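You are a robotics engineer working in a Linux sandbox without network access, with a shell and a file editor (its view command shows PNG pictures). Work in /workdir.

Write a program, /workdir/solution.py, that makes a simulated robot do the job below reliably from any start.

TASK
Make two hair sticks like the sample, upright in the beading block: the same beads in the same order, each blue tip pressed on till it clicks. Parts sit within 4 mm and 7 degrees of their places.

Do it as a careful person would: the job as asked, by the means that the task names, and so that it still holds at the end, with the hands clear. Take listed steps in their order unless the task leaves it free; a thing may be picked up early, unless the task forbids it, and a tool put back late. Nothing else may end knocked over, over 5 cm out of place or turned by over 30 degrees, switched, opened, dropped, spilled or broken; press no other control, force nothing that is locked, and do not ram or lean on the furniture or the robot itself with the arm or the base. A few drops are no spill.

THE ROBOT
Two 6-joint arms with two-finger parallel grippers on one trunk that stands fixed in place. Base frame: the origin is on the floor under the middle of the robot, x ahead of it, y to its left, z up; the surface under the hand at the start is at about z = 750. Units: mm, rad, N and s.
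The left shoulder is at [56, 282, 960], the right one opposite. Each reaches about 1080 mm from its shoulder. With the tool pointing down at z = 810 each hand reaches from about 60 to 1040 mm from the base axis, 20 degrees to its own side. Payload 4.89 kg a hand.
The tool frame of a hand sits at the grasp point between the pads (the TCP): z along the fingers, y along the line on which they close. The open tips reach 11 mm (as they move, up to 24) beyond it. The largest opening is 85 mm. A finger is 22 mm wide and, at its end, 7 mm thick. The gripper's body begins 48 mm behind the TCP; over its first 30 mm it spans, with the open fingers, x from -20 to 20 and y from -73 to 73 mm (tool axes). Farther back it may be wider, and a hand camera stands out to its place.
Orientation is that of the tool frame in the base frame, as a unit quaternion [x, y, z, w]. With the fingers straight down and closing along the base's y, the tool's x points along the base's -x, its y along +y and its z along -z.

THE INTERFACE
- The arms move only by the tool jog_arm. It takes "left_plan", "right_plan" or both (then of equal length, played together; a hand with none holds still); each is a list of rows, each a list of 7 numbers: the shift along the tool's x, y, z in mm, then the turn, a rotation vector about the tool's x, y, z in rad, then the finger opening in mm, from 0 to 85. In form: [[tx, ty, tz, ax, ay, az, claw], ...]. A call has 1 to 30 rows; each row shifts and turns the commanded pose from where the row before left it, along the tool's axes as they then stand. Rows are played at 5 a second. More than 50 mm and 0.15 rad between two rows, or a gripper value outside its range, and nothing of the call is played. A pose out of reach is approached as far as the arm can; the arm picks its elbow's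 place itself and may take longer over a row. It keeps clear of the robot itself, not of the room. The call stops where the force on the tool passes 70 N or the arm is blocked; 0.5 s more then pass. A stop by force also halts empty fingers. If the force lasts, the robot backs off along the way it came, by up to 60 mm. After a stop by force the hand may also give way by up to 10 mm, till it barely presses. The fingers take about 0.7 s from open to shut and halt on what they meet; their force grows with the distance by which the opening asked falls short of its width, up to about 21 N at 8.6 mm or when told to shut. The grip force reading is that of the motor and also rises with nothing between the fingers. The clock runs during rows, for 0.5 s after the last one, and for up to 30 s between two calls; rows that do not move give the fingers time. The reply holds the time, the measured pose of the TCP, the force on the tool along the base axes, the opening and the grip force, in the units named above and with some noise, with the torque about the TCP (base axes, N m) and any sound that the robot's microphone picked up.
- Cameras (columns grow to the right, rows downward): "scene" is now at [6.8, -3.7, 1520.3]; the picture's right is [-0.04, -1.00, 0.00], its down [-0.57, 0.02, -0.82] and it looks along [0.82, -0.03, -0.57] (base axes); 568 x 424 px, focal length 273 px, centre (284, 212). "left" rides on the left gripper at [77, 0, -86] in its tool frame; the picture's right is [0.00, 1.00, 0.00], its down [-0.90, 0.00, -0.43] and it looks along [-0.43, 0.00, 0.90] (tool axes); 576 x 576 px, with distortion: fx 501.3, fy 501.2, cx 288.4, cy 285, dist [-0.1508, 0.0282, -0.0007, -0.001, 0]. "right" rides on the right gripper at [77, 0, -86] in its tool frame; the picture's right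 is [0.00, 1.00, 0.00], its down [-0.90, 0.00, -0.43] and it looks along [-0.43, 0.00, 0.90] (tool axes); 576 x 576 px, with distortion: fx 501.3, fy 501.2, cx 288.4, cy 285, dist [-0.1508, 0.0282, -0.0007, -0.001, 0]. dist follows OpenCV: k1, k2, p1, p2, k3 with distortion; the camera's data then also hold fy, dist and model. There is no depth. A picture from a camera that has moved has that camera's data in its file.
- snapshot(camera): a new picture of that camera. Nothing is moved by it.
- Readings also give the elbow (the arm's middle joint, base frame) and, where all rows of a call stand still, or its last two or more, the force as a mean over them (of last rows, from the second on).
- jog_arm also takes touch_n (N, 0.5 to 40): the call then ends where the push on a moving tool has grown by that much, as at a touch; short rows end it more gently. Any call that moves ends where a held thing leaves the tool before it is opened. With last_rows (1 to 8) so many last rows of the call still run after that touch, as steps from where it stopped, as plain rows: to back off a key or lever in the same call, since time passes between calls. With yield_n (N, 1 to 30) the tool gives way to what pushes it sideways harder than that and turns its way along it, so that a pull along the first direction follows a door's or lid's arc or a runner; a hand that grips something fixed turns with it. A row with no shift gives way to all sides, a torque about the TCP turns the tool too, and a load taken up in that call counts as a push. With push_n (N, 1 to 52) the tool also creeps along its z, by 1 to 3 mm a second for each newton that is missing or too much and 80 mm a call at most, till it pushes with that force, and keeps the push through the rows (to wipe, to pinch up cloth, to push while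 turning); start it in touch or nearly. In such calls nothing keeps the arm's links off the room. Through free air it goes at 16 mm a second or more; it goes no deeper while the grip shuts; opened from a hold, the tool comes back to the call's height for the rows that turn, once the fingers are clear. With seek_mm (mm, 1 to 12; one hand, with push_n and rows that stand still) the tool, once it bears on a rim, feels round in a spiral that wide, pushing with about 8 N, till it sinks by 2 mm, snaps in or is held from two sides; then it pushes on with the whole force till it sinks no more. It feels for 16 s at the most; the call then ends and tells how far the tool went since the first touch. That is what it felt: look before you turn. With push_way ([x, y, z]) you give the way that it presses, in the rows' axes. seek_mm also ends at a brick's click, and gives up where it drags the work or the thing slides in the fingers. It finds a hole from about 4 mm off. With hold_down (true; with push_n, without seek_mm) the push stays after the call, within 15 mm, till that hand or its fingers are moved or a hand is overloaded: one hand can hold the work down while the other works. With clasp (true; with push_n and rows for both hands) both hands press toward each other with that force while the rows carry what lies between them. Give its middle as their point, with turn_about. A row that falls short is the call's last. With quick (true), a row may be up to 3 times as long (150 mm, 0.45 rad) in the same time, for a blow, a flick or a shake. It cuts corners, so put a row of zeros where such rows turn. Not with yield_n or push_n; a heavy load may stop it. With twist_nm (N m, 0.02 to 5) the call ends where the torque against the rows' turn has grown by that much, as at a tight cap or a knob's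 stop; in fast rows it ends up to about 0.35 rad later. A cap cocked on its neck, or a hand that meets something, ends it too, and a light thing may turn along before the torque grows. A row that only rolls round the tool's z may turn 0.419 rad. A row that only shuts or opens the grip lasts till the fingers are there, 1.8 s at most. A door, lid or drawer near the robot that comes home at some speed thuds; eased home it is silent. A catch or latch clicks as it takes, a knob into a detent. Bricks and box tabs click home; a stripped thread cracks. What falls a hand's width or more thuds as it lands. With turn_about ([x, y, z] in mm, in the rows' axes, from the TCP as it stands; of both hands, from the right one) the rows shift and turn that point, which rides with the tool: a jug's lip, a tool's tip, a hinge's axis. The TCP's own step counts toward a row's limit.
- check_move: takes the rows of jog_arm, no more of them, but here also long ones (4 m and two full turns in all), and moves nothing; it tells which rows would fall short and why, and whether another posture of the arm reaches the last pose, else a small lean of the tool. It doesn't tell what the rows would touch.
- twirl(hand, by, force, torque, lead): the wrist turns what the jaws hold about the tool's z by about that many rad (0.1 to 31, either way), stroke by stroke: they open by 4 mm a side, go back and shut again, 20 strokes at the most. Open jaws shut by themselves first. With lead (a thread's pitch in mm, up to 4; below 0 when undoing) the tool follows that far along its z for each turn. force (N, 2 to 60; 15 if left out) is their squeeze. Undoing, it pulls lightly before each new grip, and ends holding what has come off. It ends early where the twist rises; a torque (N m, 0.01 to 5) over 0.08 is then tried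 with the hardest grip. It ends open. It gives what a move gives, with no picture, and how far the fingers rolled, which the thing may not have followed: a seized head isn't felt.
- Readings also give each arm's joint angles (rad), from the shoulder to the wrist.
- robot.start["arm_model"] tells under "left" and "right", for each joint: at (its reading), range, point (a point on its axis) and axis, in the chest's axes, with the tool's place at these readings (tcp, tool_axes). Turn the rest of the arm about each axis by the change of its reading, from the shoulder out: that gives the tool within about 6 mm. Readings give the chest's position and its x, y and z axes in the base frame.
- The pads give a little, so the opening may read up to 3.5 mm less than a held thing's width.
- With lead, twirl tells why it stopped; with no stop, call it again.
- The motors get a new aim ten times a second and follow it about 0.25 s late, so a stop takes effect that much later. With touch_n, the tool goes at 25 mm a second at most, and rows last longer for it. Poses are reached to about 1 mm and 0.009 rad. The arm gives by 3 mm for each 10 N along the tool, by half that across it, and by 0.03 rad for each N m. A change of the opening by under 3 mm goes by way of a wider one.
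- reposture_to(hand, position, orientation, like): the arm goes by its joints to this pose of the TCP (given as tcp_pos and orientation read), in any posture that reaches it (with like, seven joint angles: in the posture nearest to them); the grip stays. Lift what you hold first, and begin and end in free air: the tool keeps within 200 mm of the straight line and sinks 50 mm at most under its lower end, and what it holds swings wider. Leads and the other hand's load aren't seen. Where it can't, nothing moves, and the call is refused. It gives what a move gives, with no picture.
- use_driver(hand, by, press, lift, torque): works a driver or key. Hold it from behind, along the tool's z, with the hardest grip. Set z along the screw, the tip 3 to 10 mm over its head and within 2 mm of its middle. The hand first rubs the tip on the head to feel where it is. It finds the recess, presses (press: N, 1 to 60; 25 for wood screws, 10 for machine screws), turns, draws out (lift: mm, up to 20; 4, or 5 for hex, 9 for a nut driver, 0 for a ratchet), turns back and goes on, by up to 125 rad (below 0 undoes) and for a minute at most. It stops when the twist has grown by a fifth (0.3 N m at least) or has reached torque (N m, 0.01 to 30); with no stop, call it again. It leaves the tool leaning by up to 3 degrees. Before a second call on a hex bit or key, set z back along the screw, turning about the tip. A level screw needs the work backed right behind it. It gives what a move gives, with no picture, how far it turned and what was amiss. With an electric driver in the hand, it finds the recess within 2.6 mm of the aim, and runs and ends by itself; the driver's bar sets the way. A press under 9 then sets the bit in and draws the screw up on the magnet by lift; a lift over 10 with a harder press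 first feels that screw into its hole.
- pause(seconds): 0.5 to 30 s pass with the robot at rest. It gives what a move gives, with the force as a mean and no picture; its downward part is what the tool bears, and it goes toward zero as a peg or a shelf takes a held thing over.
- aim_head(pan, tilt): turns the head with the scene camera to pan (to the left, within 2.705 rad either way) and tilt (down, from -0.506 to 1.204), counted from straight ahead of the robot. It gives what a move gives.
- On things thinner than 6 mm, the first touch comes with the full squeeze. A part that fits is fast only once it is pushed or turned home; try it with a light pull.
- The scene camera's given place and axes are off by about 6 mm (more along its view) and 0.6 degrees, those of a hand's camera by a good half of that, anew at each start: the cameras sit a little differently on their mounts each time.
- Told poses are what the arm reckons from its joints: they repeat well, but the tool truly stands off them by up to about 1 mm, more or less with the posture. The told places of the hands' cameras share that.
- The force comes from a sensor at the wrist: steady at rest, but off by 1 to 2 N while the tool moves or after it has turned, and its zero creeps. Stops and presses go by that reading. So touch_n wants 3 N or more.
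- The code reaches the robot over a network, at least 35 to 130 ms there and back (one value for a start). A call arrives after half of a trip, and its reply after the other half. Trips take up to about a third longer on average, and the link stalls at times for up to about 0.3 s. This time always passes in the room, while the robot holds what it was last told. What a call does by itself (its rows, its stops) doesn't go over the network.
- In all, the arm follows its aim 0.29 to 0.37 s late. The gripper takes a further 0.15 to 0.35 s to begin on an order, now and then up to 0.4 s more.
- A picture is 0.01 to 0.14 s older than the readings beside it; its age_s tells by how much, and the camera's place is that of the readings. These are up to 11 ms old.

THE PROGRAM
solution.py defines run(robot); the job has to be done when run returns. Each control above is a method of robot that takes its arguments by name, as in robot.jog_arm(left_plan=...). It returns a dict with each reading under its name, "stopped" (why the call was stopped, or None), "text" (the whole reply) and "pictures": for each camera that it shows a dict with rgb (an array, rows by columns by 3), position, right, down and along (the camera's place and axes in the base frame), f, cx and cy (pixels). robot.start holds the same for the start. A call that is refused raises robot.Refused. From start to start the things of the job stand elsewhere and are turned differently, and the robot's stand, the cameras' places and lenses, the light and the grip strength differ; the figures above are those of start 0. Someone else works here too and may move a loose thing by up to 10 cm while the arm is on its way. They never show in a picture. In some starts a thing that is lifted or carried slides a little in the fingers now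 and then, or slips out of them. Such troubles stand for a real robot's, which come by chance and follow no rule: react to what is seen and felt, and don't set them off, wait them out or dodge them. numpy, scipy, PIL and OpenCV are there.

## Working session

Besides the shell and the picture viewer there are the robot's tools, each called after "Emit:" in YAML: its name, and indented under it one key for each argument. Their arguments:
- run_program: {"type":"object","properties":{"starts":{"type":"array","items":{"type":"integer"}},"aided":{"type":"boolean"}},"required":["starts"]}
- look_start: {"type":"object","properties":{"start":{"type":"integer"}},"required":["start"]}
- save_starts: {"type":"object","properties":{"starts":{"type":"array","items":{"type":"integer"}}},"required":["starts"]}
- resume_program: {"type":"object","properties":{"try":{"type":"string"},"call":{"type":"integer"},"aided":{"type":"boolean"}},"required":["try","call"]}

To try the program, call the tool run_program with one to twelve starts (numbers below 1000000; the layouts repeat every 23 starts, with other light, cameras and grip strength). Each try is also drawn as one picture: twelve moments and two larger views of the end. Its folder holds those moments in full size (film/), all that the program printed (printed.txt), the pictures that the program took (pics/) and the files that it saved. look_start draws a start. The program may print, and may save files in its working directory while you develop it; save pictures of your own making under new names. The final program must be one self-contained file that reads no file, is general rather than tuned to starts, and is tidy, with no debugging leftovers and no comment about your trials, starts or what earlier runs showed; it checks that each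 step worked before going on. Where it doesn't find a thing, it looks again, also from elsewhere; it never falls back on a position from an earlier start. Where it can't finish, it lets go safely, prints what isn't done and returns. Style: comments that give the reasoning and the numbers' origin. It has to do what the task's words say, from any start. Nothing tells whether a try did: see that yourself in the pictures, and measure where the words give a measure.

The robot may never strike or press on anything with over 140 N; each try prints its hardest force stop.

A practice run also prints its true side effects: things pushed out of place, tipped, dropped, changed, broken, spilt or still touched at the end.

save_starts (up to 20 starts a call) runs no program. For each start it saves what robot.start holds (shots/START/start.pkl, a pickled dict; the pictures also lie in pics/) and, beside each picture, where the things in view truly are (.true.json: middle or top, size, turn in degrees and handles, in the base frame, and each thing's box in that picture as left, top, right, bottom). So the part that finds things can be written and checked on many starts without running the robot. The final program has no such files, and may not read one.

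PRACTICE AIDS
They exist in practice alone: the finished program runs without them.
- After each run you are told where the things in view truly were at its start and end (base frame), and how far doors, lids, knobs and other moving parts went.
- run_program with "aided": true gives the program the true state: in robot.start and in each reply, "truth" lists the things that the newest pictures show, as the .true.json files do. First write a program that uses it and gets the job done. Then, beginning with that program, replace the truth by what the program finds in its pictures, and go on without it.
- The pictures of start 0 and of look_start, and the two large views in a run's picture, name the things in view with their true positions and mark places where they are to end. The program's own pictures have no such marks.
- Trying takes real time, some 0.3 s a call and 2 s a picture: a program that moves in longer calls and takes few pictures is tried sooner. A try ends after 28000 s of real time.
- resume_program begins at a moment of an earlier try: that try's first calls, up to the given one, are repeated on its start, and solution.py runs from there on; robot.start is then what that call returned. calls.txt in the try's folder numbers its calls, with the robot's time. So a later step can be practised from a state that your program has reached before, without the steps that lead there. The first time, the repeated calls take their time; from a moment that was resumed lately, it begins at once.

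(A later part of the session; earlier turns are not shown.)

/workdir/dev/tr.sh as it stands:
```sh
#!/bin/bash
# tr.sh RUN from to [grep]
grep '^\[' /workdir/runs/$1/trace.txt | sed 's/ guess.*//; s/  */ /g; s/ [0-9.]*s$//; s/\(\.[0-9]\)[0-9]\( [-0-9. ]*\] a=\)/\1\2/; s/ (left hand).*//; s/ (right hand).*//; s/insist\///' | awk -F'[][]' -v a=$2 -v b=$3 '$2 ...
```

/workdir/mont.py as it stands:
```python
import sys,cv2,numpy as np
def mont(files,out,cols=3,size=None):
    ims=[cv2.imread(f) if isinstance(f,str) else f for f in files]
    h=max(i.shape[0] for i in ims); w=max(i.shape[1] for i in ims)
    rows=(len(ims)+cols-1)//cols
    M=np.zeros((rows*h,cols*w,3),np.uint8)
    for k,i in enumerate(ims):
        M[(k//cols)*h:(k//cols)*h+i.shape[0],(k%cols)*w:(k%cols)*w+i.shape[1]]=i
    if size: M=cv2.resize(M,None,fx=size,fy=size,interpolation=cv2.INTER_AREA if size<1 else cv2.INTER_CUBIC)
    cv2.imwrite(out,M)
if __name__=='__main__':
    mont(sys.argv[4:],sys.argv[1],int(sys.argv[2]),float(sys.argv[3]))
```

Emit:
run_program:
  starts: [230,233,234,238,239,241,242,243,244,248,249,252]

```text
start 230: the program ran to its end; ended at 1152 s after 511 calls; force stops 0; side effects: none; picture: runs/023_start230/film.png
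truly, at the start (base frame, mm): hair stick middle [695.0, 50.0, 774.0], turned 0.0 degrees; barrel bead middle [769.0, 182.0, 765.0], turned 97.0 degrees; disc bead middle [659.0, 196.0, 759.0], turned 74.0 degrees; round bead middle [718.0, 241.0, 765.0], turned -4.0 degrees; hair stick middle [742.0, 50.0, 774.0], turned 0.0 degrees; barrel bead middle [853.0, 265.0, 765.0], turned -75.0 degrees; disc bead middle [905.0, 64.0, 763.0], turned -78.0 degrees; round bead middle [851.0, -165.0, 765.0], turned -13.0 degrees; small bead middle [899.0, -86.0, 764.0], turned -134.0 degrees; pointed tip middle [790.0, 146.0, 767.0], turned 167.0 degrees; pointed tip middle [718.0, -58.0, 767.0], turned -176.0 degrees; flat paint brush middle [705.0, 385.0, 754.0], turned -98.0 degrees; painted t-shirt middle [553.0, 589.0, 782.0], its own corners (two of the hem, then the upper outer ends) [[474.0, 585.0, 751.0], [546.0, 593.0, 751.0], [602.0, 491.0, 751.0], [498.0, 666.0, 751.0]], the middle of its top edge [637.0, 567.0, 755.0], 20% lying open; resin brush middle [738.0, 385.0, 753.0], turned -94.0 degrees; wooden liner brush middle [715.0, -295.0, 753.0], turned 103.0 degrees; blue paint jar lid middle [825.0, -225.0, 785.0], turned -80.0 degrees
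truly, at the end (base frame, mm): hair stick middle [825.0, 90.0, 850.0], turned -40.0 degrees; hair stick middle [827.0, 9.0, 850.0], turned -67.0 degrees; barrel bead middle [825.0, 90.0, 883.0], turned -93.0 degrees; disc bead middle [886.0, 88.0, 763.0], turned -81.0 degrees; small bead middle [899.0, -86.0, 764.0], turned -134.0 degrees; pointed tip middle [790.0, 146.0, 767.0], turned 167.0 degrees; painted t-shirt middle [553.0, 589.0, 782.0], its own corners (two of the hem, then the upper outer ends) [[474.0, 585.0, 751.0], [546.0, 593.0, 751.0], [602.0, 491.0, 751.0], [498.0, 666.0, 751.0]], the middle of its top edge [637.0, 567.0, 755.0], 20% lying open; polishing cloth middle [571.0, -605.0, 768.0], its own corners [[503.0, -530.0, 755.0], [485.0, -613.0, 756.0], [652.0, -627.0, 751.0], [612.0, -507.0, 751.0]], 24% lying open; flat paint brush middle [705.0, 385.0, 754.0], turned -98.0 degrees; resin brush middle [738.0, 385.0, 753.0], turned -94.0 degrees; wooden liner brush middle [715.0, -295.0, 753.0], turned 103.0 degrees
truly, parts that move: banding wheel turns from 0 (shut) to 360 (open) degrees: -0 at the start, -0 to -0 on the way, -0 at the end; curing lamp button slides from 0 (shut) to 2 (open) mm: -0 at the start, -0 to -0 on the way, -0 at the end
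[90] The sample, from the collar up: red bead, white bead, green bead, yellow bead
[100] Trying again: the white bead is no longer where it was.
[428] Trying again: there is no room to grip the white bead at [886.  87. 763.].
[448] Trying again: there is no room to grip the white bead at [886.  87. 763.].
[468] Trying again: there is no room to grip the white bead at [886.  87. 763.].
[474] Trying again: there is no room to grip the white bead at [886.  87. 763.].
[480] Trying again: there is no room to grip the white bead at [886.  87. 763.].
[486] Trying again: there is no room to grip the white bead at [886.  87. 763.].
[492] Trying again: there is no room to grip the white bead at [886.  87. 763.].
[498] Trying again: there is no room to grip the white bead at [886.  87. 763.].
[504] Trying again: there is no room to grip the white bead at [886.  87. 763.].
[511] Not done: the left hair stick: there is no room to grip the white bead at [886.  87. 763.].
[511] calls 511 cpu 374 14:03 14:45

start 233: the program ran to its end; ended at 1160 s after 568 calls; force stops 0; side effects: none; picture: runs/023_start233/film.png
truly, at the start (base frame, mm): hair stick middle [745.0, -50.0, 774.0], turned 0.0 degrees; barrel bead middle [945.0, 17.0, 765.0], turned -11.0 degrees; disc bead middle [797.0, 217.0, 757.0], turned 25.0 degrees; round bead middle [903.0, -145.0, 765.0], turned -13.0 degrees; small bead middle [960.0, -19.0, 764.0], turned -90.0 degrees; hair stick middle [792.0, -50.0, 774.0], turned 0.0 degrees; barrel bead middle [730.0, -250.0, 765.0], turned -77.0 degrees; disc bead middle [897.0, -231.0, 763.0], turned -12.0 degrees; round bead middle [945.0, -249.0, 765.0], turned 90.0 degrees; small bead middle [894.0, -268.0, 764.0], turned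 155.0 degrees; pointed tip middle [727.0, 121.0, 767.0], turned 178.0 degrees; pointed tip middle [822.0, -250.0, 767.0], turned 39.0 degrees; flat paint brush middle [755.0, 285.0, 754.0], turned -98.0 degrees; wooden liner brush middle [765.0, -395.0, 753.0], turned 103.0 degrees
truly, at the end (base frame, mm): hair stick middle [875.0, -10.0, 850.0], turned -15.0 degrees; disc bead middle [877.0, -91.0, 895.0], turned 148.0 degrees; round bead middle [876.0, -92.0, 907.0], turned -18.0 degrees; small bead middle [877.0, -92.0, 921.0], turned -121.0 degrees; barrel bead middle [875.0, -10.0, 883.0], turned -117.0 degrees; disc bead middle [875.0, -10.0, 895.0], turned -8.0 degrees; round bead middle [874.0, -10.0, 907.0], turned 107.0 degrees; small bead middle [874.0, -10.0, 921.0], turned 150.0 degrees; pointed tip middle [877.0, -91.0, 936.0], turned 170.0 degrees; pointed tip middle [874.0, -10.0, 936.0], turned -5.0 degrees; painted t-shirt middle [603.0, 489.0, 782.0], its own corners (two of the hem, then the upper outer ends) [[524.0, 485.0, 751.0], [596.0, 493.0, 751.0], [652.0, 391.0, 751.0], [548.0, 566.0, 751.0]], the middle of its top edge [687.0, 467.0, 755.0], 20% lying open
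truly, parts that move: banding wheel turns from 0 (shut) to 360 (open) degrees: -0 at the start, -0 to -0 on the way, -0 at the end
[86] The sample, from the collar up: red bead, white bead, green bead, yellow bead
[568] Both hair sticks stand finished in the block.
[568] calls 568 cpu 258 14:02 14:44

start 234: the program ran to its end; ended at 1144 s after 560 calls; force stops 0; side effects: none; picture: runs/023_start234/film.png
truly, at the start (base frame, mm): hair stick middle [745.0, 150.0, 774.0], turned 0.0 degrees; barrel bead middle [845.0, 268.0, 765.0], turned 24.0 degrees; disc bead middle [726.0, 445.0, 755.0], turned 27.0 degrees; round bead middle [671.0, 73.0, 758.0], turned 136.0 degrees; small bead middle [805.0, 291.0, 764.0], turned -36.0 degrees; hair stick middle [792.0, 150.0, 774.0], turned 0.0 degrees; barrel bead middle [775.0, -68.0, 765.0], turned -73.0 degrees; disc bead middle [935.0, -15.0, 763.0], turned -38.0 degrees; small bead middle [827.0, 34.0, 764.0], turned -4.0 degrees; pointed tip middle [932.0, 39.0, 767.0], turned -176.0 degrees; pointed tip middle [725.0, 36.0, 767.0], turned 77.0 degrees; wooden liner brush middle [765.0, -195.0, 753.0], turned 103.0 degrees; small project board middle [840.0, 150.0, 762.0], turned -90.0 degrees; beading block middle [875.0, 150.0, 784.0], turned -90.0 degrees; flat paint brush middle [755.0, 485.0, 754.0], turned -98.0 degrees; resin brush middle [788.0, 485.0, 753.0], turned -94.0 degrees
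truly, at the end (base frame, mm): hair stick middle [876.0, 190.0, 850.0], turned -40.0 degrees; barrel bead middle [875.0, 112.0, 883.0], turned 20.0 degrees; disc bead middle [875.0, 112.0, 895.0], turned 118.0 degrees; round bead middle [876.0, 190.0, 907.0], turned 170.0 degrees; small bead middle [876.0, 112.0, 921.0], turned -33.0 degrees; hair stick middle [875.0, 111.0, 850.0], turned -71.0 degrees; barrel bead middle [877.0, 190.0, 883.0], turned -45.0 degrees; disc bead middle [877.0, 190.0, 895.0], turned -23.0 degrees; round bead middle [876.0, 112.0, 907.0], turned 156.0 degrees; small bead middle [877.0, 190.0, 921.0], turned 9.0 degrees; pointed tip middle [877.0, 191.0, 936.0], turned 144.0 degrees; polishing cloth middle [621.0, -505.0, 768.0], its own corners [[553.0, -430.0, 755.0], [535.0, -513.0, 756.0], [702.0, -527.0, 751.0], [662.0, -407.0, 751.0]], 24% lying open; painted t-shirt middle [603.0, 689.0, 782.0], its own corners (two of the hem, then the upper outer ends) [[524.0, 685.0, 751.0], [596.0, 693.0, 751.0], [652.0, 591.0, 751.0], [548.0, 766.0, 751.0]], the middle of its top edge [687.0, 667.0, 755.0], 20% lying open
truly, parts that move: banding wheel turns from 0 (shut) to 360 (open) degrees: -0 at the start, -0 to -0 on the way, -0 at the end
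[85] The sample, from the collar up: red bead, white bead, green bead, yellow bead
[152] Trying again: the stick is no longer where it was.
[560] Both hair sticks stand finished in the block.
[560] calls 560 cpu 229 14:03 14:46

start 238: the program ran to its end; ended at 1158 s after 580 calls; force stops 0; side effects: none; picture: runs/023_start238/film.png
truly, at the start (base frame, mm): hair stick middle [695.0, 0.0, 774.0], turned 0.0 degrees; barrel bead middle [690.0, 196.0, 765.0], turned -154.0 degrees; disc bead middle [827.0, 196.0, 763.0], turned -47.0 degrees; round bead middle [727.0, -160.0, 765.0], turned -165.0 degrees; small bead middle [728.0, 244.0, 757.0], turned 173.0 degrees; hair stick middle [742.0, 0.0, 774.0], turned 0.0 degrees; barrel bead middle [908.0, -165.0, 765.0], turned 121.0 degrees; disc bead middle [790.0, -112.0, 763.0], turned 85.0 degrees; round bead middle [759.0, -296.0, 757.0], turned -22.0 degrees; small bead middle [805.0, 137.0, 764.0], turned 158.0 degrees; pointed tip middle [669.0, 148.0, 767.0], turned -38.0 degrees; pointed tip middle [710.0, -227.0, 767.0], turned 89.0 degrees; wooden liner brush middle [715.0, -345.0, 753.0], turned 103.0 degrees; blue paint jar lid middle [825.0, -275.0, 785.0], turned -80.0 degrees; cotton bud middle [785.0, -360.0, 752.0], turned 70.0 degrees; blue paint jar middle [825.0, -275.0, 768.0], turned -80.0 degrees
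truly, at the end (base frame, mm): hair stick middle [825.0, 39.0, 850.0], turned -16.0 degrees; barrel bead middle [826.0, 38.0, 883.0], turned -161.0 degrees; disc bead middle [824.0, -43.0, 895.0], turned -67.0 degrees; round bead middle [826.0, 38.0, 907.0], turned -159.0 degrees; small bead middle [826.0, 38.0, 921.0], turned -164.0 degrees; hair stick middle [825.0, -42.0, 850.0], turned -38.0 degrees; barrel bead middle [824.0, -43.0, 883.0], turned 143.0 degrees; disc bead middle [825.0, 38.0, 895.0], turned -170.0 degrees; round bead middle [824.0, -44.0, 907.0], turned -1.0 degrees; small bead middle [824.0, -44.0, 921.0], turned 144.0 degrees; pointed tip middle [826.0, 38.0, 936.0], turned 29.0 degrees; painted t-shirt middle [553.0, 539.0, 782.0], its own corners (two of the hem, then the upper outer ends) [[474.0, 535.0, 751.0], [546.0, 543.0, 751.0], [602.0, 441.0, 751.0], [498.0, 616.0, 751.0]], the middle of its top edge [637.0, 517.0, 755.0], 20% lying open; polishing cloth middle [571.0, -655.0, 768.0], its own corners [[503.0, -580.0, 755.0], [484.0, -663.0, 756.0], [652.0, -677.0, 751.0], [612.0, -557.0, 751.0]], 24% lying open; flat paint brush middle [705.0, 335.0, 754.0], turned -98.0 degrees; wooden liner brush middle [715.0, -345.0, 753.0], turned 103.0 degrees; resin brush middle [738.0, 335.0, 753.0], turned -94.0 degrees
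truly, parts that move: banding wheel turns from 0 (shut) to 360 (open) degrees: -0 at the start, -0 to -0 on the way, -0 at the end; curing lamp button slides from 0 (shut) to 2 (open) mm: -0 at the start, -0 to -0 on the way, -0 at the end; curing lamp drawer slides from 0 (shut) to 100 (open) mm: 0 at the start, 0 to 0 on the way, 0 at the end
[93] The sample, from the collar up: red bead, white bead, green bead, yellow bead
[208] Trying again: the fingers closed to 0.0 mm, which is not the white bead.
[423] Trying again: the right arm did not arrive: stopped in row 18 (right hand): the held thing left the tool; the commanded pose is now the measured one.
[580] Both hair sticks stand finished in the block.
[580] calls 580 cpu 249 14:03 14:44

start 239: the program ran to its end; ended at 1234 s after 619 calls; force stops 0; side effects: none; picture: runs/023_start239/film.png
truly, at the start (base frame, mm): hair stick middle [695.0, 100.0, 774.0], turned 0.0 degrees; barrel bead middle [753.0, 382.0, 757.0], turned 19.0 degrees; disc bead middle [706.0, 284.0, 763.0], turned -31.0 degrees; round bead middle [716.0, 341.0, 758.0], turned -100.0 degrees; small bead middle [860.0, -4.0, 764.0], turned -139.0 degrees; hair stick middle [742.0, 100.0, 774.0], turned 0.0 degrees; barrel bead middle [887.0, 161.0, 765.0], turned 142.0 degrees; disc bead middle [903.0, -45.0, 763.0], turned -17.0 degrees; round bead middle [755.0, -163.0, 757.0], turned -12.0 degrees; small bead middle [872.0, -139.0, 756.0], turned -125.0 degrees; pointed tip middle [654.0, 261.0, 757.0], turned 91.0 degrees; pointed tip middle [700.0, -89.0, 767.0], turned 176.0 degrees; flat paint brush middle [706.0, 435.0, 754.0], turned -100.0 degrees; resin brush middle [738.0, 435.0, 753.0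], turned -94.0 degrees; wooden liner brush middle [715.0, -245.0, 753.0], turned 103.0 degrees; painted t-shirt middle [553.0, 639.0, 782.0], its own corners (two of the hem, then the upper outer ends) [[474.0, 635.0, 751.0], [546.0, 643.0, 751.0], [602.0, 541.0, 751.0], [498.0, 716.0, 751.0]], the middle of its top edge [637.0, 617.0, 755.0], 20% lying open
truly, at the end (base frame, mm): hair stick middle [826.0, 140.0, 850.0], turned -38.0 degrees; barrel bead middle [826.0, 141.0, 883.0], turned 95.0 degrees; disc bead middle [827.0, 59.0, 895.0], turned 16.0 degrees; round bead middle [827.0, 141.0, 907.0], turned 31.0 degrees; small bead middle [827.0, 141.0, 921.0], turned -116.0 degrees; hair stick middle [826.0, 59.0, 850.0], turned -64.0 degrees; barrel bead middle [827.0, 59.0, 883.0], turned 155.0 degrees; disc bead middle [827.0, 140.0, 895.0], turned -1.0 degrees; round bead middle [827.0, 59.0, 907.0], turned 1.0 degrees; small bead middle [827.0, 59.0, 921.0], turned -37.0 degrees; pointed tip middle [827.0, 141.0, 936.0], turned 94.0 degrees; polishing cloth middle [571.0, -555.0, 768.0], its own corners [[503.0, -480.0, 755.0], [485.0, -563.0, 756.0], [652.0, -577.0, 751.0], [612.0, -457.0, 751.0]], 24% lying open; painted t-shirt middle [553.0, 639.0, 782.0], its own corners (two of the hem, then the upper outer ends) [[474.0, 635.0, 751.0], [546.0, 643.0, 751.0], [602.0, 541.0, 751.0], [498.0, 716.0, 751.0]], the middle of its top edge [637.0, 617.0, 755.0], 20% lying open; flat paint brush middle [706.0, 435.0, 754.0], turned -100.0 degrees; resin brush middle [738.0, 435.0, 753.0], turned -94.0 degrees
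truly, parts that move: banding wheel turns from 0 (shut) to 360 (open) degrees: -0 at the start, -0 to -0 on the way, -0 at the end
[85] The sample, from the collar up: red bead, white bead, green bead, yellow bead
[288] Trying again: the fingers closed to 0.0 mm, which is not the yellow bead.
[619] Both hair sticks stand finished in the block.
[619] calls 619 cpu 258 14:03 14:46

start 241: the program ran to its end; ended at 1190 s after 592 calls; force stops 0; side effects: none; picture: runs/023_start241/film.png
truly, at the start (base frame, mm): hair stick middle [745.0, 50.0, 774.0], turned 0.0 degrees; barrel bead middle [787.0, 222.0, 765.0], turned 97.0 degrees; disc bead middle [789.0, 336.0, 758.0], turned 64.0 degrees; round bead middle [725.0, 251.0, 765.0], turned -7.0 degrees; small bead middle [854.0, 201.0, 764.0], turned 77.0 degrees; hair stick middle [792.0, 50.0, 774.0], turned 0.0 degrees; barrel bead middle [830.0, 150.0, 765.0], turned -105.0 degrees; disc bead middle [959.0, -237.0, 755.0], turned -69.0 degrees; round bead middle [794.0, -83.0, 765.0], turned -7.0 degrees; small bead middle [725.0, 161.0, 764.0], turned 179.0 degrees; pointed tip middle [722.0, 212.0, 767.0], turned 104.0 degrees; pointed tip middle [716.0, -101.0, 767.0], turned -94.0 degrees; flat paint brush middle [755.0, 385.0, 754.0], turned -98.0 degrees; resin brush middle [800.0, 395.0, 753.0], turned -94.0 degrees; mixing dish middle [890.0, 350.0, 763.0], turned -60.0 degrees; painted t-shirt middle [603.0, 589.0, 782.0], its own corners (two of the hem, then the upper outer ends) [[524.0, 585.0, 751.0], [596.0, 593.0, 751.0], [652.0, 491.0, 751.0], [548.0, 666.0, 751.0]], the middle of its top edge [687.0, 567.0, 755.0], 20% lying open
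truly, at the end (base frame, mm): hair stick middle [875.0, 89.0, 850.0], turned 6.0 degrees; barrel bead middle [875.0, 10.0, 883.0], turned 146.0 degrees; disc bead middle [875.0, 87.0, 895.0], turned 140.0 degrees; round bead middle [876.0, 87.0, 907.0], turned 30.0 degrees; small bead middle [876.0, 10.0, 921.0], turned 59.0 degrees; hair stick middle [875.0, 10.0, 850.0], turned -27.0 degrees; barrel bead middle [875.0, 88.0, 883.0], turned -109.0 degrees; disc bead middle [875.0, 10.0, 895.0], turned -46.0 degrees; round bead middle [875.0, 10.0, 907.0], turned -37.0 degrees; small bead middle [875.0, 87.0, 921.0], turned -143.0 degrees; pointed tip middle [876.0, 87.0, 936.0], turned 179.0 degrees; painted t-shirt middle [603.0, 589.0, 782.0], its own corners (two of the hem, then the upper outer ends) [[524.0, 585.0, 751.0], [596.0, 593.0, 751.0], [652.0, 491.0, 751.0], [548.0, 666.0, 751.0]], the middle of its top edge [687.0, 567.0, 755.0], 20% lying open; polishing cloth middle [621.0, -605.0, 768.0], its own corners [[553.0, -530.0, 755.0], [535.0, -613.0, 756.0], [702.0, -627.0, 751.0], [662.0, -507.0, 751.0]], 24% lying open; flat paint brush middle [755.0, 385.0, 754.0], turned -98.0 degrees
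truly, parts that move: curing lamp drawer slides from 0 (shut) to 100 (open) mm: 0 at the start, 0 to 0 on the way, 0 at the end; curing lamp button slides from 0 (shut) to 2 (open) mm: -0 at the start, -0 to -0 on the way, -0 at the end; banding wheel turns from 0 (shut) to 360 (open) degrees: -0 at the start, -0 to -0 on the way, -0 at the end
[86] The sample, from the collar up: red bead, white bead, green bead, yellow bead
[147] Trying again: the stick did not go in place.
[156] Trying again: the stick did not go in place.
[592] Both hair sticks stand finished in the block.
[592] calls 592 cpu 244 14:03 14:46

start 242: the program ran to its end; ended at 1191 s after 591 calls; force stops 0; side effects: none; picture: runs/023_start242/film.png
truly, at the start (base frame, mm): hair stick middle [695.0, 150.0, 774.0], turned 0.0 degrees; barrel bead middle [802.0, 343.0, 765.0], turned 106.0 degrees; disc bead middle [751.0, 365.0, 763.0], turned -109.0 degrees; round bead middle [731.0, 27.0, 765.0], turned -78.0 degrees; hair stick middle [742.0, 150.0, 774.0], turned 0.0 degrees; barrel bead middle [857.0, 30.0, 765.0], turned -67.0 degrees; disc bead middle [737.0, -47.0, 763.0], turned -141.0 degrees; small bead middle [699.0, -29.0, 764.0], turned 78.0 degrees; pointed tip middle [622.0, 190.0, 757.0], turned -123.0 degrees; pointed tip middle [677.0, -73.0, 767.0], turned -145.0 degrees; wooden liner brush middle [715.0, -195.0, 753.0], turned 103.0 degrees; cotton bud middle [785.0, -210.0, 752.0], turned 70.0 degrees; blue paint jar lid middle [825.0, -125.0, 785.0], turned -80.0 degrees; cotton bud middle [808.0, -235.0, 752.0], turned 81.0 degrees; blue paint jar middle [825.0, -125.0, 768.0], turned -80.0 degrees; flat paint brush middle [705.0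, 485.0, 754.0], turned -98.0 degrees
truly, at the end (base frame, mm): hair stick middle [826.0, 190.0, 850.0], turned -41.0 degrees; barrel bead middle [826.0, 189.0, 883.0], turned 99.0 degrees; disc bead middle [827.0, 189.0, 895.0], turned -60.0 degrees; round bead middle [827.0, 189.0, 907.0], turned 73.0 degrees; small bead middle [827.0, 189.0, 921.0], turned -7.0 degrees; hair stick middle [827.0, 110.0, 850.0], turned -69.0 degrees; barrel bead middle [827.0, 110.0, 883.0], turned -61.0 degrees; disc bead middle [827.0, 110.0, 895.0], turned -133.0 degrees; round bead middle [828.0, 109.0, 907.0], turned -29.0 degrees; small bead middle [828.0, 110.0, 921.0], turned 93.0 degrees; pointed tip middle [828.0, 189.0, 936.0], turned -111.0 degrees; polishing cloth middle [571.0, -505.0, 768.0], its own corners [[503.0, -430.0, 755.0], [485.0, -513.0, 756.0], [652.0, -527.0, 751.0], [612.0, -407.0, 751.0]], 24% lying open; painted t-shirt middle [553.0, 689.0, 782.0], its own corners (two of the hem, then the upper outer ends) [[474.0, 685.0, 751.0], [546.0, 693.0, 751.0], [602.0, 591.0, 751.0], [498.0, 766.0, 751.0]], the middle of its top edge [637.0, 667.0, 755.0], 20% lying open; flat paint brush middle [705.0, 485.0, 754.0], turned -98.0 degrees; resin brush middle [738.0, 485.0, 753.0], turned -94.0 degrees
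[93] The sample, from the collar up: red bead, white bead, green bead, yellow bead
[291] Trying again: the yellow bead is no longer where it was.
[454] Trying again: the left arm did not arrive: stopped in row 29 (left hand): the held thing left the tool; the commanded pose is now the measured one.
[591] Both hair sticks stand finished in the block.
[591] calls 591 cpu 260 14:03 14:46

start 243: the program ran to its end; ended at 1208 s after 563 calls; force stops 0; side effects: none; picture: runs/023_start243/film.png
truly, at the start (base frame, mm): hair stick middle [745.0, -50.0, 774.0], turned 0.0 degrees; barrel bead middle [866.0, 127.0, 765.0], turned 110.0 degrees; disc bead middle [797.0, 82.0, 763.0], turned 33.0 degrees; round bead middle [780.0, 176.0, 765.0], turned 59.0 degrees; small bead middle [821.0, -111.0, 764.0], turned 158.0 degrees; hair stick middle [792.0, -50.0, 774.0], turned 0.0 degrees; barrel bead middle [865.0, 69.0, 765.0], turned -138.0 degrees; disc bead middle [757.0, -338.0, 759.0], turned -58.0 degrees; round bead middle [927.0, -230.0, 765.0], turned -107.0 degrees; small bead middle [894.0, -275.0, 764.0], turned -60.0 degrees; pointed tip middle [868.0, -168.0, 767.0], turned 3.0 degrees; pointed tip middle [904.0, -160.0, 767.0], turned 8.0 degrees; flat paint brush middle [755.0, 285.0, 754.0], turned -98.0 degrees; resin brush middle [788.0, 285.0, 753.0], turned -94.0 degrees; painted t-shirt middle [603.0, 489.0, 782.0], its own corners (two of the hem, then the upper outer ends) [[524.0, 485.0, 751.0], [596.0, 493.0, 751.0], [652.0, 391.0, 751.0], [548.0, 566.0, 751.0]], the middle of its top edge [687.0, 467.0, 755.0], 20% lying open; mixing dish middle [890.0, 250.0, 763.0], turned -60.0 degrees
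truly, at the end (base frame, mm): hair stick middle [876.0, -9.0, 850.0], turned -15.0 degrees; barrel bead middle [875.0, -92.0, 883.0], turned 96.0 degrees; disc bead middle [877.0, -8.0, 895.0], turned 43.0 degrees; round bead middle [877.0, -8.0, 907.0], turned 98.0 degrees; small bead middle [877.0, -8.0, 921.0], turned 171.0 degrees; hair stick middle [874.0, -92.0, 850.0], turned -38.0 degrees; disc bead middle [875.0, -93.0, 895.0], turned -39.0 degrees; round bead middle [875.0, -93.0, 907.0], turned -92.0 degrees; small bead middle [874.0, -93.0, 921.0], turned -62.0 degrees; pointed tip middle [873.0, -94.0, 937.0], turned 12.0 degrees; painted t-shirt middle [603.0, 489.0, 782.0], its own corners (two of the hem, then the upper outer ends) [[524.0, 485.0, 751.0], [596.0, 493.0, 751.0], [652.0, 391.0, 751.0], [548.0, 566.0, 751.0]], the middle of its top edge [687.0, 467.0, 755.0], 20% lying open
truly, parts that move: banding wheel turns from 0 (shut) to 360 (open) degrees: -0 at the start, -0 to -0 on the way, -0 at the end; curing lamp button slides from 0 (shut) to 2 (open) mm: -0 at the start, -0 to -0 on the way, -0 at the end
[110] The sample, from the collar up: red bead, white bead, green bead, yellow bead
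[189] Trying again: the red bead is no longer where it was.
[563] Both hair sticks stand finished in the block.
[563] calls 563 cpu 256 14:02 14:45

start 244: the program ran to its end; ended at 1149 s after 572 calls; force stops 0; side effects: none; picture: runs/023_start244/film.png
truly, at the start (base frame, mm): hair stick middle [745.0, 100.0, 774.0], turned 0.0 degrees; barrel bead middle [874.0, 278.0, 765.0], turned 122.0 degrees; disc bead middle [778.0, 374.0, 758.0], turned 88.0 degrees; round bead middle [950.0, 174.0, 765.0], turned -8.0 degrees; hair stick middle [792.0, 100.0, 774.0], turned 0.0 degrees; disc bead middle [726.0, 301.0, 763.0], turned 104.0 degrees; round bead middle [766.0, -91.0, 765.0], turned 55.0 degrees; small bead middle [884.0, -46.0, 764.0], turned 134.0 degrees; pointed tip middle [812.0, 364.0, 757.0], turned -92.0 degrees; pointed tip middle [942.0, -27.0, 767.0], turned 32.0 degrees; wooden liner brush middle [765.0, -245.0, 753.0], turned 103.0 degrees; flat paint brush middle [755.0, 435.0, 754.0], turned -98.0 degrees; resin brush middle [788.0, 435.0, 753.0], turned -94.0 degrees; cotton bud middle [835.0, -260.0, 752.0], turned 70.0 degrees; blue paint jar lid middle [875.0, -175.0, 785.0], turned -80.0 degrees; painted t-shirt middle [603.0, 639.0, 782.0], its own corners (two of the hem, then the upper outer ends) [[524.0, 635.0, 751.0], [596.0, 643.0, 751.0], [652.0, 541.0, 751.0], [548.0, 716.0, 751.0]], the middle of its top edge [687.0, 617.0, 755.0], 20% lying open
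truly, at the end (base frame, mm): hair stick middle [873.0, 141.0, 850.0], turned 27.0 degrees; barrel bead middle [873.0, 141.0, 883.0], turned 110.0 degrees; disc bead middle [873.0, 142.0, 895.0], turned 161.0 degrees; round bead middle [878.0, 60.0, 907.0], turned 29.0 degrees; small bead middle [877.0, 59.0, 921.0], turned -47.0 degrees; hair stick middle [876.0, 60.0, 850.0], turned -70.0 degrees; barrel bead middle [877.0, 60.0, 883.0], turned -95.0 degrees; disc bead middle [877.0, 60.0, 895.0], turned 164.0 degrees; round bead middle [872.0, 142.0, 907.0], turned 67.0 degrees; small bead middle [872.0, 141.0, 921.0], turned 139.0 degrees; pointed tip middle [872.0, 141.0, 936.0], turned 57.0 degrees; polishing cloth middle [621.0, -555.0, 768.0], its own corners [[553.0, -480.0, 755.0], [535.0, -563.0, 756.0], [702.0, -577.0, 751.0], [662.0, -457.0, 751.0]], 24% lying open; painted t-shirt middle [603.0, 639.0, 782.0], its own corners (two of the hem, then the upper outer ends) [[524.0, 635.0, 751.0], [596.0, 643.0, 751.0], [652.0, 541.0, 751.0], [548.0, 716.0, 751.0]], the middle of its top edge [687.0, 617.0, 755.0], 20% lying open; flat paint brush middle [755.0, 435.0, 754.0], turned -98.0 degrees
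truly, parts that move: banding wheel turns from 0 (shut) to 360 (open) degrees: -0 at the start, -0 to -0 on the way, -0 at the end
[86] The sample, from the collar up: red bead, white bead, green bead, yellow bead
[196] Trying again: the right arm did not arrive: it fell short.
[572] Both hair sticks stand finished in the block.
[572] calls 572 cpu 250 14:03 14:45

start 248: the program ran to its end; ended at 1100 s after 523 calls; force stops 0; side effects: none; picture: runs/023_start248/film.png
truly, at the start (base frame, mm): hair stick middle [695.0, 100.0, 774.0], turned 0.0 degrees; barrel bead middle [749.0, 375.0, 760.0], turned -132.0 degrees; disc bead middle [689.0, 342.0, 758.0], turned -46.0 degrees; round bead middle [732.0, 307.0, 765.0], turned 16.0 degrees; small bead middle [797.0, 234.0, 764.0], turned -154.0 degrees; hair stick middle [742.0, 100.0, 774.0], turned 0.0 degrees; barrel bead middle [877.0, -2.0, 765.0], turned -7.0 degrees; disc bead middle [738.0, -72.0, 763.0], turned 5.0 degrees; round bead middle [782.0, -150.0, 757.0], turned -153.0 degrees; small bead middle [654.0, -87.0, 757.0], turned 97.0 degrees; pointed tip middle [782.0, 319.0, 767.0], turned 8.0 degrees; pointed tip middle [837.0, -42.0, 767.0], turned 38.0 degrees; wooden liner brush middle [715.0, -245.0, 753.0], turned 103.0 degrees; flat paint brush middle [705.0, 435.0, 754.0], turned -98.0 degrees; resin brush middle [741.0, 445.0, 753.0], turned -90.0 degrees; blue paint jar lid middle [825.0, -175.0, 785.0], turned -80.0 degrees
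truly, at the end (base frame, mm): hair stick middle [825.0, 138.0, 850.0], turned -44.0 degrees; barrel bead middle [825.0, 138.0, 883.0], turned -162.0 degrees; disc bead middle [823.0, 62.0, 895.0], turned 127.0 degrees; round bead middle [825.0, 137.0, 907.0], turned 72.0 degrees; small bead middle [823.0, 62.0, 921.0], turned -168.0 degrees; hair stick middle [824.0, 61.0, 850.0], turned -66.0 degrees; barrel bead middle [824.0, 62.0, 883.0], turned -5.0 degrees; disc bead middle [825.0, 137.0, 895.0], turned 22.0 degrees; round bead middle [823.0, 62.0, 907.0], turned -78.0 degrees; small bead middle [826.0, 137.0, 921.0], turned -123.0 degrees; pointed tip middle [826.0, 137.0, 936.0], turned 34.0 degrees; polishing cloth middle [571.0, -555.0, 768.0], its own corners [[503.0, -480.0, 755.0], [485.0, -563.0, 756.0], [652.0, -577.0, 751.0], [612.0, -457.0, 751.0]], 24% lying open; painted t-shirt middle [553.0, 639.0, 782.0], its own corners (two of the hem, then the upper outer ends) [[474.0, 635.0, 751.0], [546.0, 643.0, 751.0], [602.0, 541.0, 751.0], [498.0, 716.0, 751.0]], the middle of its top edge [637.0, 617.0, 755.0], 20% lying open; flat paint brush middle [705.0, 435.0, 753.0], turned -98.0 degrees; resin brush middle [741.0, 445.0, 753.0], turned -90.0 degrees
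truly, parts that move: curing lamp button slides from 0 (shut) to 2 (open) mm: -0 at the start, -0 to -0 on the way, -0 at the end; banding wheel turns from 0 (shut) to 360 (open) degrees: -0 at the start, -0 to -0 on the way, -0 at the end
[85] The sample, from the collar up: red bead, white bead, green bead, yellow bead
[523] Both hair sticks stand finished in the block.
[523] calls 523 cpu 226 14:03 14:43

start 249: the program ran to its end; ended at 1174 s after 586 calls; force stops 0; side effects: none; picture: runs/023_start249/film.png
truly, at the start (base frame, mm): hair stick middle [695.0, 50.0, 774.0], turned 0.0 degrees; barrel bead middle [748.0, 315.0, 759.0], turned 40.0 degrees; disc bead middle [885.0, 20.0, 763.0], turned -44.0 degrees; round bead middle [623.0, 65.0, 758.0], turned -38.0 degrees; small bead middle [738.0, 251.0, 764.0], turned -22.0 degrees; hair stick middle [742.0, 50.0, 774.0], turned 0.0 degrees; barrel bead middle [695.0, 223.0, 765.0], turned -53.0 degrees; disc bead middle [702.0, -216.0, 758.0], turned -48.0 degrees; round bead middle [775.0, -153.0, 765.0], turned 56.0 degrees; small bead middle [699.0, -148.0, 764.0], turned 129.0 degrees; pointed tip middle [830.0, 257.0, 767.0], turned -11.0 degrees; pointed tip middle [861.0, -111.0, 767.0], turned 168.0 degrees; flat paint brush middle [705.0, 385.0, 754.0], turned -98.0 degrees; resin brush middle [738.0, 385.0, 753.0], turned -95.0 degrees; mixing dish middle [840.0, 350.0, 763.0], turned -60.0 degrees; sample middle [882.0, 200.0, 852.0], turned -90.0 degrees
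truly, at the end (base frame, mm): hair stick middle [824.0, 90.0, 850.0], turned -27.0 degrees; barrel bead middle [824.0, 89.0, 883.0], turned -24.0 degrees; disc bead middle [823.0, 7.0, 895.0], turned -31.0 degrees; round bead middle [824.0, 90.0, 907.0], turned -57.0 degrees; small bead middle [824.0, 90.0, 921.0], turned 129.0 degrees; hair stick middle [824.0, 8.0, 850.0], turned -69.0 degrees; barrel bead middle [823.0, 7.0, 883.0], turned 14.0 degrees; disc bead middle [824.0, 90.0, 895.0], turned -16.0 degrees; round bead middle [823.0, 7.0, 907.0], turned 75.0 degrees; small bead middle [823.0, 6.0, 921.0], turned 62.0 degrees; pointed tip middle [824.0, 90.0, 936.0], turned -25.0 degrees; pointed tip middle [823.0, 6.0, 936.0], turned 170.0 degrees; painted t-shirt middle [553.0, 589.0, 782.0], its own corners (two of the hem, then the upper outer ends) [[474.0, 585.0, 751.0], [546.0, 593.0, 751.0], [602.0, 491.0, 751.0], [498.0, 666.0, 751.0]], the middle of its top edge [637.0, 567.0, 755.0], 20% lying open; polishing cloth middle [571.0, -605.0, 768.0], its own corners [[503.0, -530.0, 755.0], [485.0, -613.0, 756.0], [652.0, -627.0, 751.0], [612.0, -507.0, 751.0]], 24% lying open; flat paint brush middle [705.0, 385.0, 754.0], turned -98.0 degrees; wooden liner brush middle [715.0, -295.0, 753.0], turned 104.0 degrees
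truly, parts that move: banding wheel turns from 0 (shut) to 360 (open) degrees: -0 at the start, -0 to -0 on the way, -0 at the end; curing lamp drawer slides from 0 (shut) to 100 (open) mm: 0 at the start, 0 to 0 on the way, 0 at the end; curing lamp button slides from 0 (shut) to 2 (open) mm: -0 at the start, -0 to -0 on the way, -0 at the end
[84] The sample, from the collar up: red bead, white bead, green bead, yellow bead
[472] Trying again: the left arm did not arrive: stopped in row 1 (left hand): the held thing left the tool; the commanded pose is now the measured one.
[495] Trying again: the left arm did not arrive: stopped in row 19 (left hand): the held thing left the tool; the commanded pose is now the measured one.
[586] Both hair sticks stand finished in the block.
[586] calls 586 cpu 244 14:02 14:45

start 252: the program ran to its end; ended at 1142 s after 552 calls; force stops 0; side effects: none; picture: runs/023_start252/film.png
truly, at the start (base frame, mm): hair stick middle [695.0, 50.0, 774.0], turned 0.0 degrees; barrel bead middle [669.0, 255.0, 765.0], turned -108.0 degrees; disc bead middle [908.0, 39.0, 763.0], turned -47.0 degrees; round bead middle [724.0, 293.0, 757.0], turned 175.0 degrees; small bead middle [635.0, 89.0, 756.0], turned -160.0 degrees; hair stick middle [742.0, 50.0, 774.0], turned 0.0 degrees; barrel bead middle [736.0, -212.0, 757.0], turned -168.0 degrees; disc bead middle [904.0, -151.0, 763.0], turned 178.0 degrees; round bead middle [812.0, -167.0, 765.0], turned -45.0 degrees; small bead middle [857.0, -140.0, 764.0], turned 128.0 degrees; pointed tip middle [776.0, 162.0, 767.0], turned -166.0 degrees; pointed tip middle [724.0, -105.0, 767.0], turned -125.0 degrees; wooden liner brush middle [715.0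, -295.0, 753.0], turned 103.0 degrees; blue paint jar lid middle [825.0, -225.0, 785.0], turned -80.0 degrees; cotton bud middle [785.0, -310.0, 752.0], turned 70.0 degrees; blue paint jar middle [825.0, -225.0, 768.0], turned -80.0 degrees
truly, at the end (base frame, mm): hair stick middle [827.0, 90.0, 850.0], turned -36.0 degrees; barrel bead middle [828.0, 10.0, 883.0], turned -62.0 degrees; disc bead middle [828.0, 11.0, 895.0], turned -29.0 degrees; round bead middle [828.0, 11.0, 907.0], turned 179.0 degrees; small bead middle [829.0, 11.0, 921.0], turned -120.0 degrees; hair stick middle [827.0, 10.0, 850.0], turned -68.0 degrees; barrel bead middle [827.0, 90.0, 883.0], turned 121.0 degrees; disc bead middle [828.0, 90.0, 895.0], turned -171.0 degrees; round bead middle [829.0, 90.0, 907.0], turned -32.0 degrees; small bead middle [828.0, 90.0, 921.0], turned 137.0 degrees; pointed tip middle [829.0, 90.0, 936.0], turned -170.0 degrees; painted t-shirt middle [553.0, 589.0, 782.0], its own corners (two of the hem, then the upper outer ends) [[474.0, 585.0, 751.0], [546.0, 593.0, 751.0], [602.0, 491.0, 751.0], [498.0, 666.0, 751.0]], the middle of its top edge [637.0, 567.0, 755.0], 20% lying open; polishing cloth middle [571.0, -605.0, 768.0], its own corners [[503.0, -530.0, 755.0], [485.0, -613.0, 756.0], [652.0, -627.0, 751.0], [612.0, -507.0, 751.0]], 24% lying open; flat paint brush middle [705.0, 385.0, 754.0], turned -98.0 degrees; resin brush middle [738.0, 385.0, 753.0], turned -94.0 degrees; wooden liner brush middle [715.0, -295.0, 753.0], turned 103.0 degrees
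truly, parts that move: banding wheel turns from 0 (shut) to 360 (open) degrees: -0 at the start, -0 to -0 on the way, -0 at the end
[90] The sample, from the collar up: red bead, white bead, green bead, yellow bead
[552] Both hair sticks stand finished in the block.
[552] calls 552 cpu 248 14:02 14:43
```

```bash
cd /workdir; W=170 dev/tr.sh 023_start230 90 118; echo; W=170 dev/tr.sh 023_start238 198 209;  python3 dev/show.py 023_start238 204 206; W=120 dev/tr.sh 023_start238 209 600 "examine white"; echo; W=170 dev/tr.sh 023_start239 278 289;  python3 dev/show.py 023_start239 284 286; W=120 dev/tr.sh 023_start239 289 700 "examine yellow"
```

```text
[90] fit_upright_tip blue tip c=[882.1 199.25 937.49] a=[0. 0. 1.] cl=2.68 cr=0.79
[90] read_stick (blue tip c=[882.1 199.25 937.49] a=[0. 0. 1.] cl=2.68 cr=0.79; (red bead; white bead; green bead; yellow bead))
[90] PRINT The sample, from the collar up: red bead, white bead, green bead, yellow bead
[90] plan_grasp left p=[909.77 60.4 785.28] z=[ 0.02 -0.13 -0.99] y=[ 0.71 0.7 -0.08] open=36.0 final=False held=[ 7.7 -0. 21.35] [ 0.03 -0. -1. ]
[97] examine white bead c=[904.9 63.37 763. ] a=[0. 0. 1.] cl=2.66 cr=0.73
[97] plan_grasp left p=[902.53 63.09 785.57] z=[ 0.44 0.05 -0.9 ] y=[ 0.11 -0.99 0. ] open=36.0 final=True held=[-7.7 0. 21.35] [ 0.44 0. -0.9 ]
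[100] refind white bead c=[904.3 67.43 763. ] a=[0. 0. 1.] cl=-0.12 cr=0.00
[100] PRINT Trying again: the white bead is no longer where it was.
[100] plan_grasp None
[107] examine yellow bead c=[886.8 3.49 764. ] a=[0. 0. 1.] cl=2.47 cr=0.89
[107] plan_grasp left p=[889.23 3.76 784.71] z=[ 0.17 0.02 -0.98] y=[ 0.11 -0.99 0. ] open=27.0 final=False held=[-6. -0. 19.97] [ 0.17 0. -0.98]
[110] refind yellow bead c=[886.7 3.46 764. ] a=[0. 0. 1.] cl=3.06 cr=0.86
[113] pick gap=14.0 held=[-6.08 0. 20.46]
[115] fit_held yellow bead c=[-6.3 -0.15 20.52] a=[ 0.22 -0. -0.98] cl=2.86 cr=0.00
[116] fit_held yellow bead c=[-6.6 -0.11 20.92] a=[ 0.22 -0. -0.98] cl=2.75 cr=0.00

[200] examine white bead c=[ 789.8 -112.19 763. ] a=[0. 0. 1.] cl=3.01 cr=0.59
[200] plan_grasp right p=[ 791.55 -119.06 784.57] z=[-0.15 0.6 -0.79] y=[0.97 0.24 0. ] open=36.0 final=True held=[-7.7 -0. 21.35] [ 0.62 0. -0.79]
[203] refind white bead c=[ 789.9 -112.54 763. ] a=[0. 0. 1.] cl=3.59 cr=0.86
[208] PRINT Trying again: the fingers closed to 0.0 mm, which is not the white bead.
204 451 take_hold/line r 8 [791.6, -119.6, 788.9] F [-0.4, -1.1, -0.1] gap 36.4  
205 453 take_hold/line r 5 [791.9, -118.6, 784.2] F [0.6, 0.5, 0.6] gap 36.4  
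206 455 set_claw/settle r 2 [791.8, -118.6, 784.1] F [0.6, 0.1, 0.2] gap 0.0  
[215] examine white bead c=[827.4 195.66 763. ] a=[0. 0. 1.] cl=2.88 cr=0.82
[414] examine white bead c=[744.6 -87.08 763. ] a=[0. 0. 1.] cl=3.12 cr=0.75
[438] examine white bead c=[717.7 -7.13 763. ] a=[0. 0. 1.] cl=2.88 cr=0.85

[280] examine yellow bead c=[859.7 -4.37 764. ] a=[0. 0. 1.] cl=2.81 cr=0.82
[280] plan_grasp right p=[857.67 -11.47 784.84] z=[ 0.17 0.59 -0.79] y=[ 0.96 -0.28 0. ] open=27.0 final=True held=[-7. -0. 20.97] [ 0.62 0. -0.79]
[283] refind yellow bead c=[859.7 -4.2 764. ] a=[0. 0. 1.] cl=3.09 cr=0.87
[288] PRINT Trying again: the fingers closed to 0.0 mm, which is not the yellow bead.
284 609 take_hold/line r 8 [857.8, -11.8, 789.7] F [-0.4, -0.2, -0.3] gap 26.8  
285 611 take_hold/line r 5 [857.5, -11.6, 784.3] F [-0.4, 0.1, 0.1] gap 26.8  
286 612 set_claw/settle r 2 [857.5, -11.7, 784.3] F [-0.5, -0.2, 0.0] gap 0.0  
[296] examine yellow bead c=[ 872.7 -139.47 756. ] a=[0. 0. 1.] cl=3.03 cr=0.68
[541] examine yellow bead c=[ 661.7 -167.6 757.74] a=[ 0.6 -0.68 0.42] cl=2.62 cr=0.66
```

```bash
cd /workdir; W=170 dev/tr.sh 023_start230 117 135;  W=150 dev/tr.sh 023_start230 136 450 "examine (white|None)|None"; echo; W=170 dev/tr.sh 023_start241 130 190 | grep -v -E "refind"; python3 dev/show.py 023_start241 144 147; python3 dev/show.py 023_start244 194 197
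```

```text
[120] STOPPED make_sticks/bring_forward/set_down/line/play stopped in row 8
[122] set_down None
[122] plan_grasp right p=[893.33 -90.91 785.44] z=[ 0.4 0.39 -0.83] y=[ 0.69 -0.72 0. ] open=27.0 final=True held=[-7. 0. 20.97] [ 0.58 0. -0.82]
[122] plan_grasp left p=[786.96 151.24 785.79] z=[ 0.33 -0.45 -0.83] y=[-0.76 -0.64 0.05] open=25.91794871794872 final=True held=[-4.27 0. 18.18] [ 0.69 0. -0.72]
[129] examine stick c=[741.5 50.16 773.46] a=[-0.01 -1. -0. ] cl=1.59 cr=0.69
[129] plan_grasp left p=[739.03 18.05 791.28] z=[ 0.11 0.56 -0.82] y=[ 0.99 -0.01 0.13] open=25.6 final=True held=[16.58 0. 32.87] [-0.83 -0. -0.56]
[132] refind stick c=[741.5 50.03 773.46] a=[-0.01 -1. -0. ] cl=1.84 cr=0.83
[135] pick gap=13.7 held=[16.63 -0. 33.2 ]
[145] lower 11.13 F=[-0.2 -0.2 -0.3] stopped=None
[146] lower 41.53 F=[-0.3 0. 0.1] stopped=None
[178] lower 10.51 F=[-0.5 0.5 -0.1] stopped=None
[179] lower 41.61 F=[ 0.1 -0.5 0.2] stopped=None
[211] lower 11.74 F=[ 0. 1.6 -0.9] stopped=None
[212] lower 58.54 F=[-0.8 0. 0.8] stopped=None
[227] examine white bead c=[658.7 196.09 759.48] a=[-0.62 0.01 0.79] cl=2.80 cr=0.57
[244] lower 11.03 F=[0.2 0.4 0.3] stopped=None
[245] lower 42.33 F=[-0.7 0.3 1.9] stopped=None
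[277] lower 10.58 F=[ 0. -0.1 -0.4] stopped=None
[278] lower 32.88 F=[-0.4 -0.3 0.1] stopped=None
[312] lower 11.15 F=[ 0.2 0.9 -0.2] stopped=None
[313] lower 18.45 F=[-0.3 -1.6 0.2] stopped=None
[346] lower -0.96 F=[ 0. -0.1 -0.2] stopped=None
[397] lower 11.36 F=[ 0. 0.1 -0.3] stopped=None
[398] lower 57.26 F=[0.2 0.4 0.2] stopped=None
[421] examine None
[428] examine white bead c=[886.1 87.1 763. ] a=[0. 0. 1.] cl=2.60 cr=0.58
[428] plan_grasp None
[441] examine None
[448] examine white bead c=[886.4 86.97 763. ] a=[0. 0. 1.] cl=2.74 cr=0.60
[448] plan_grasp None

[135] pick gap=13.1 held=[15.75 -0. 34.3 ]
[137] fit_held stick c=[16.0 -0.08 34.14] a=[-0.74 0. -0.67] cl=1.11 cr=0.00
[142] sight_mouth [875.82 89.48 810. ]
[142] fit_held stick c=[16.1 0.28 34.03] a=[-0.74 0.01 -0.67] cl=0.90 cr=0.00
[145] fit_held stick c=[16.3 0.3 33.67] a=[-0.74 0.01 -0.67] cl=1.01 cr=0.00
[145] line_up ([875.82 89.48 810. ]; 47.00)
[146] STOPPED make_sticks/add/put_in_place/slide_in/lower/line/play stopped in row 16
[146] lower 1.13 F=[ 0.2 -0.2 0.7] stopped=stopped in row 16
[146] slide_in False
[147] PRINT Trying again: the stick did not go in place.
[151] sight_mouth [875.67 89.51 810. ]
[151] fit_held stick c=[16.5 0.31 33.44] a=[-0.74 0.01 -0.67] cl=1.08 cr=0.00
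[154] fit_held stick c=[16.7 0.29 33.14] a=[-0.74 0.01 -0.67] cl=1.06 cr=0.00
[154] line_up ([875.67 89.51 810. ]; 47.00)
[155] STOPPED make_sticks/add/put_in_place/slide_in/lower/line/play stopped in row 15
[155] lower 1.13 F=[0.4 0.3 1.4] stopped=stopped in row 15
[155] slide_in False
[156] PRINT Trying again: the stick did not go in place.
[157] fit_held stick c=[17.0 0.27 32.67] a=[-0.75 0.01 -0.66] cl=1.05 cr=0.00
[163] set_down None
[170] examine stick c=[741.3 -35.04 764.37] a=[-0.63 -0.78 0.03] cl=1.32 cr=0.55
[170] plan_grasp right p=[723.23 -57.45 785.33] z=[ 0.42 0.52 -0.74] y=[ 0.78 -0.63 -0. ] open=25.6 final=True held=[ 7.4 -0. 34.87] [-0.72 -0. -0.69]
[176] pick gap=13.1 held=[ 7.15 0. 34.67]
[178] fit_held stick c=[ 7.4 0.48 35.61] a=[-0.71 -0. -0.71] cl=1.52 cr=0.00
[183] sight_mouth [875.42 89.47 810. ]
[183] fit_held stick c=[ 7.1 0.46 36.29] a=[-0.71 -0. -0.71] cl=1.69 cr=0.00
[186] fit_held stick c=[ 6.8 0.45 36.65] a=[-0.71 -0. -0.7 ] cl=1.76 cr=0.00
[186] line_up ([875.42 89.47 810. ]; 47.00)
[187] lower 10.67 F=[-0.1 -0.1 0.1] stopped=None
[188] lower 41.77 F=[ 0.3 0.1 -0.3] stopped=None
[188] slide_in True
144 324 line_up/line r 1 [861.9, 89.7, 938.6] F [0.1, -0.4, 0.0] gap 13.1  
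145 snap right
146 328 lower/line r 21 [861.7, 89.9, 928.1] F [0.2, -0.2, 0.7] gap 13.1 stopped in row 16 (right hand): the force on the tool changed by as much as was asked; the commanded pose now lies on the row's line, as far along as the tool got ["stopped in row 16 (right hand): the force on the tool changed by as much as was asked; the commanded pose now lies on the row's line, as far along as the tool got"]
147 329 put_in_place/line r 2 [861.7, 90.9, 942.6] F [-0.2, -0.2, -0.9] gap 13.1  
194 441 put_in_place/line r 6 [858.3, 136.3, 943.8] F [0.7, 0.1, -0.4] gap 25.3  
195 442 travel/get_clear r 1 [858.6, 136.6, 955.9] F [0.3, -0.2, -1.0] gap 25.3  
196 449 park/travel r 28 [459.7, -421.2, 1086.1] F [-1.3, 1.7, 0.7] gap 25.3  
197 454 photograph/travel l 21 [794.8, 118.3, 980.1] F [1.5, -4.3, -3.4] gap 85.1  
```

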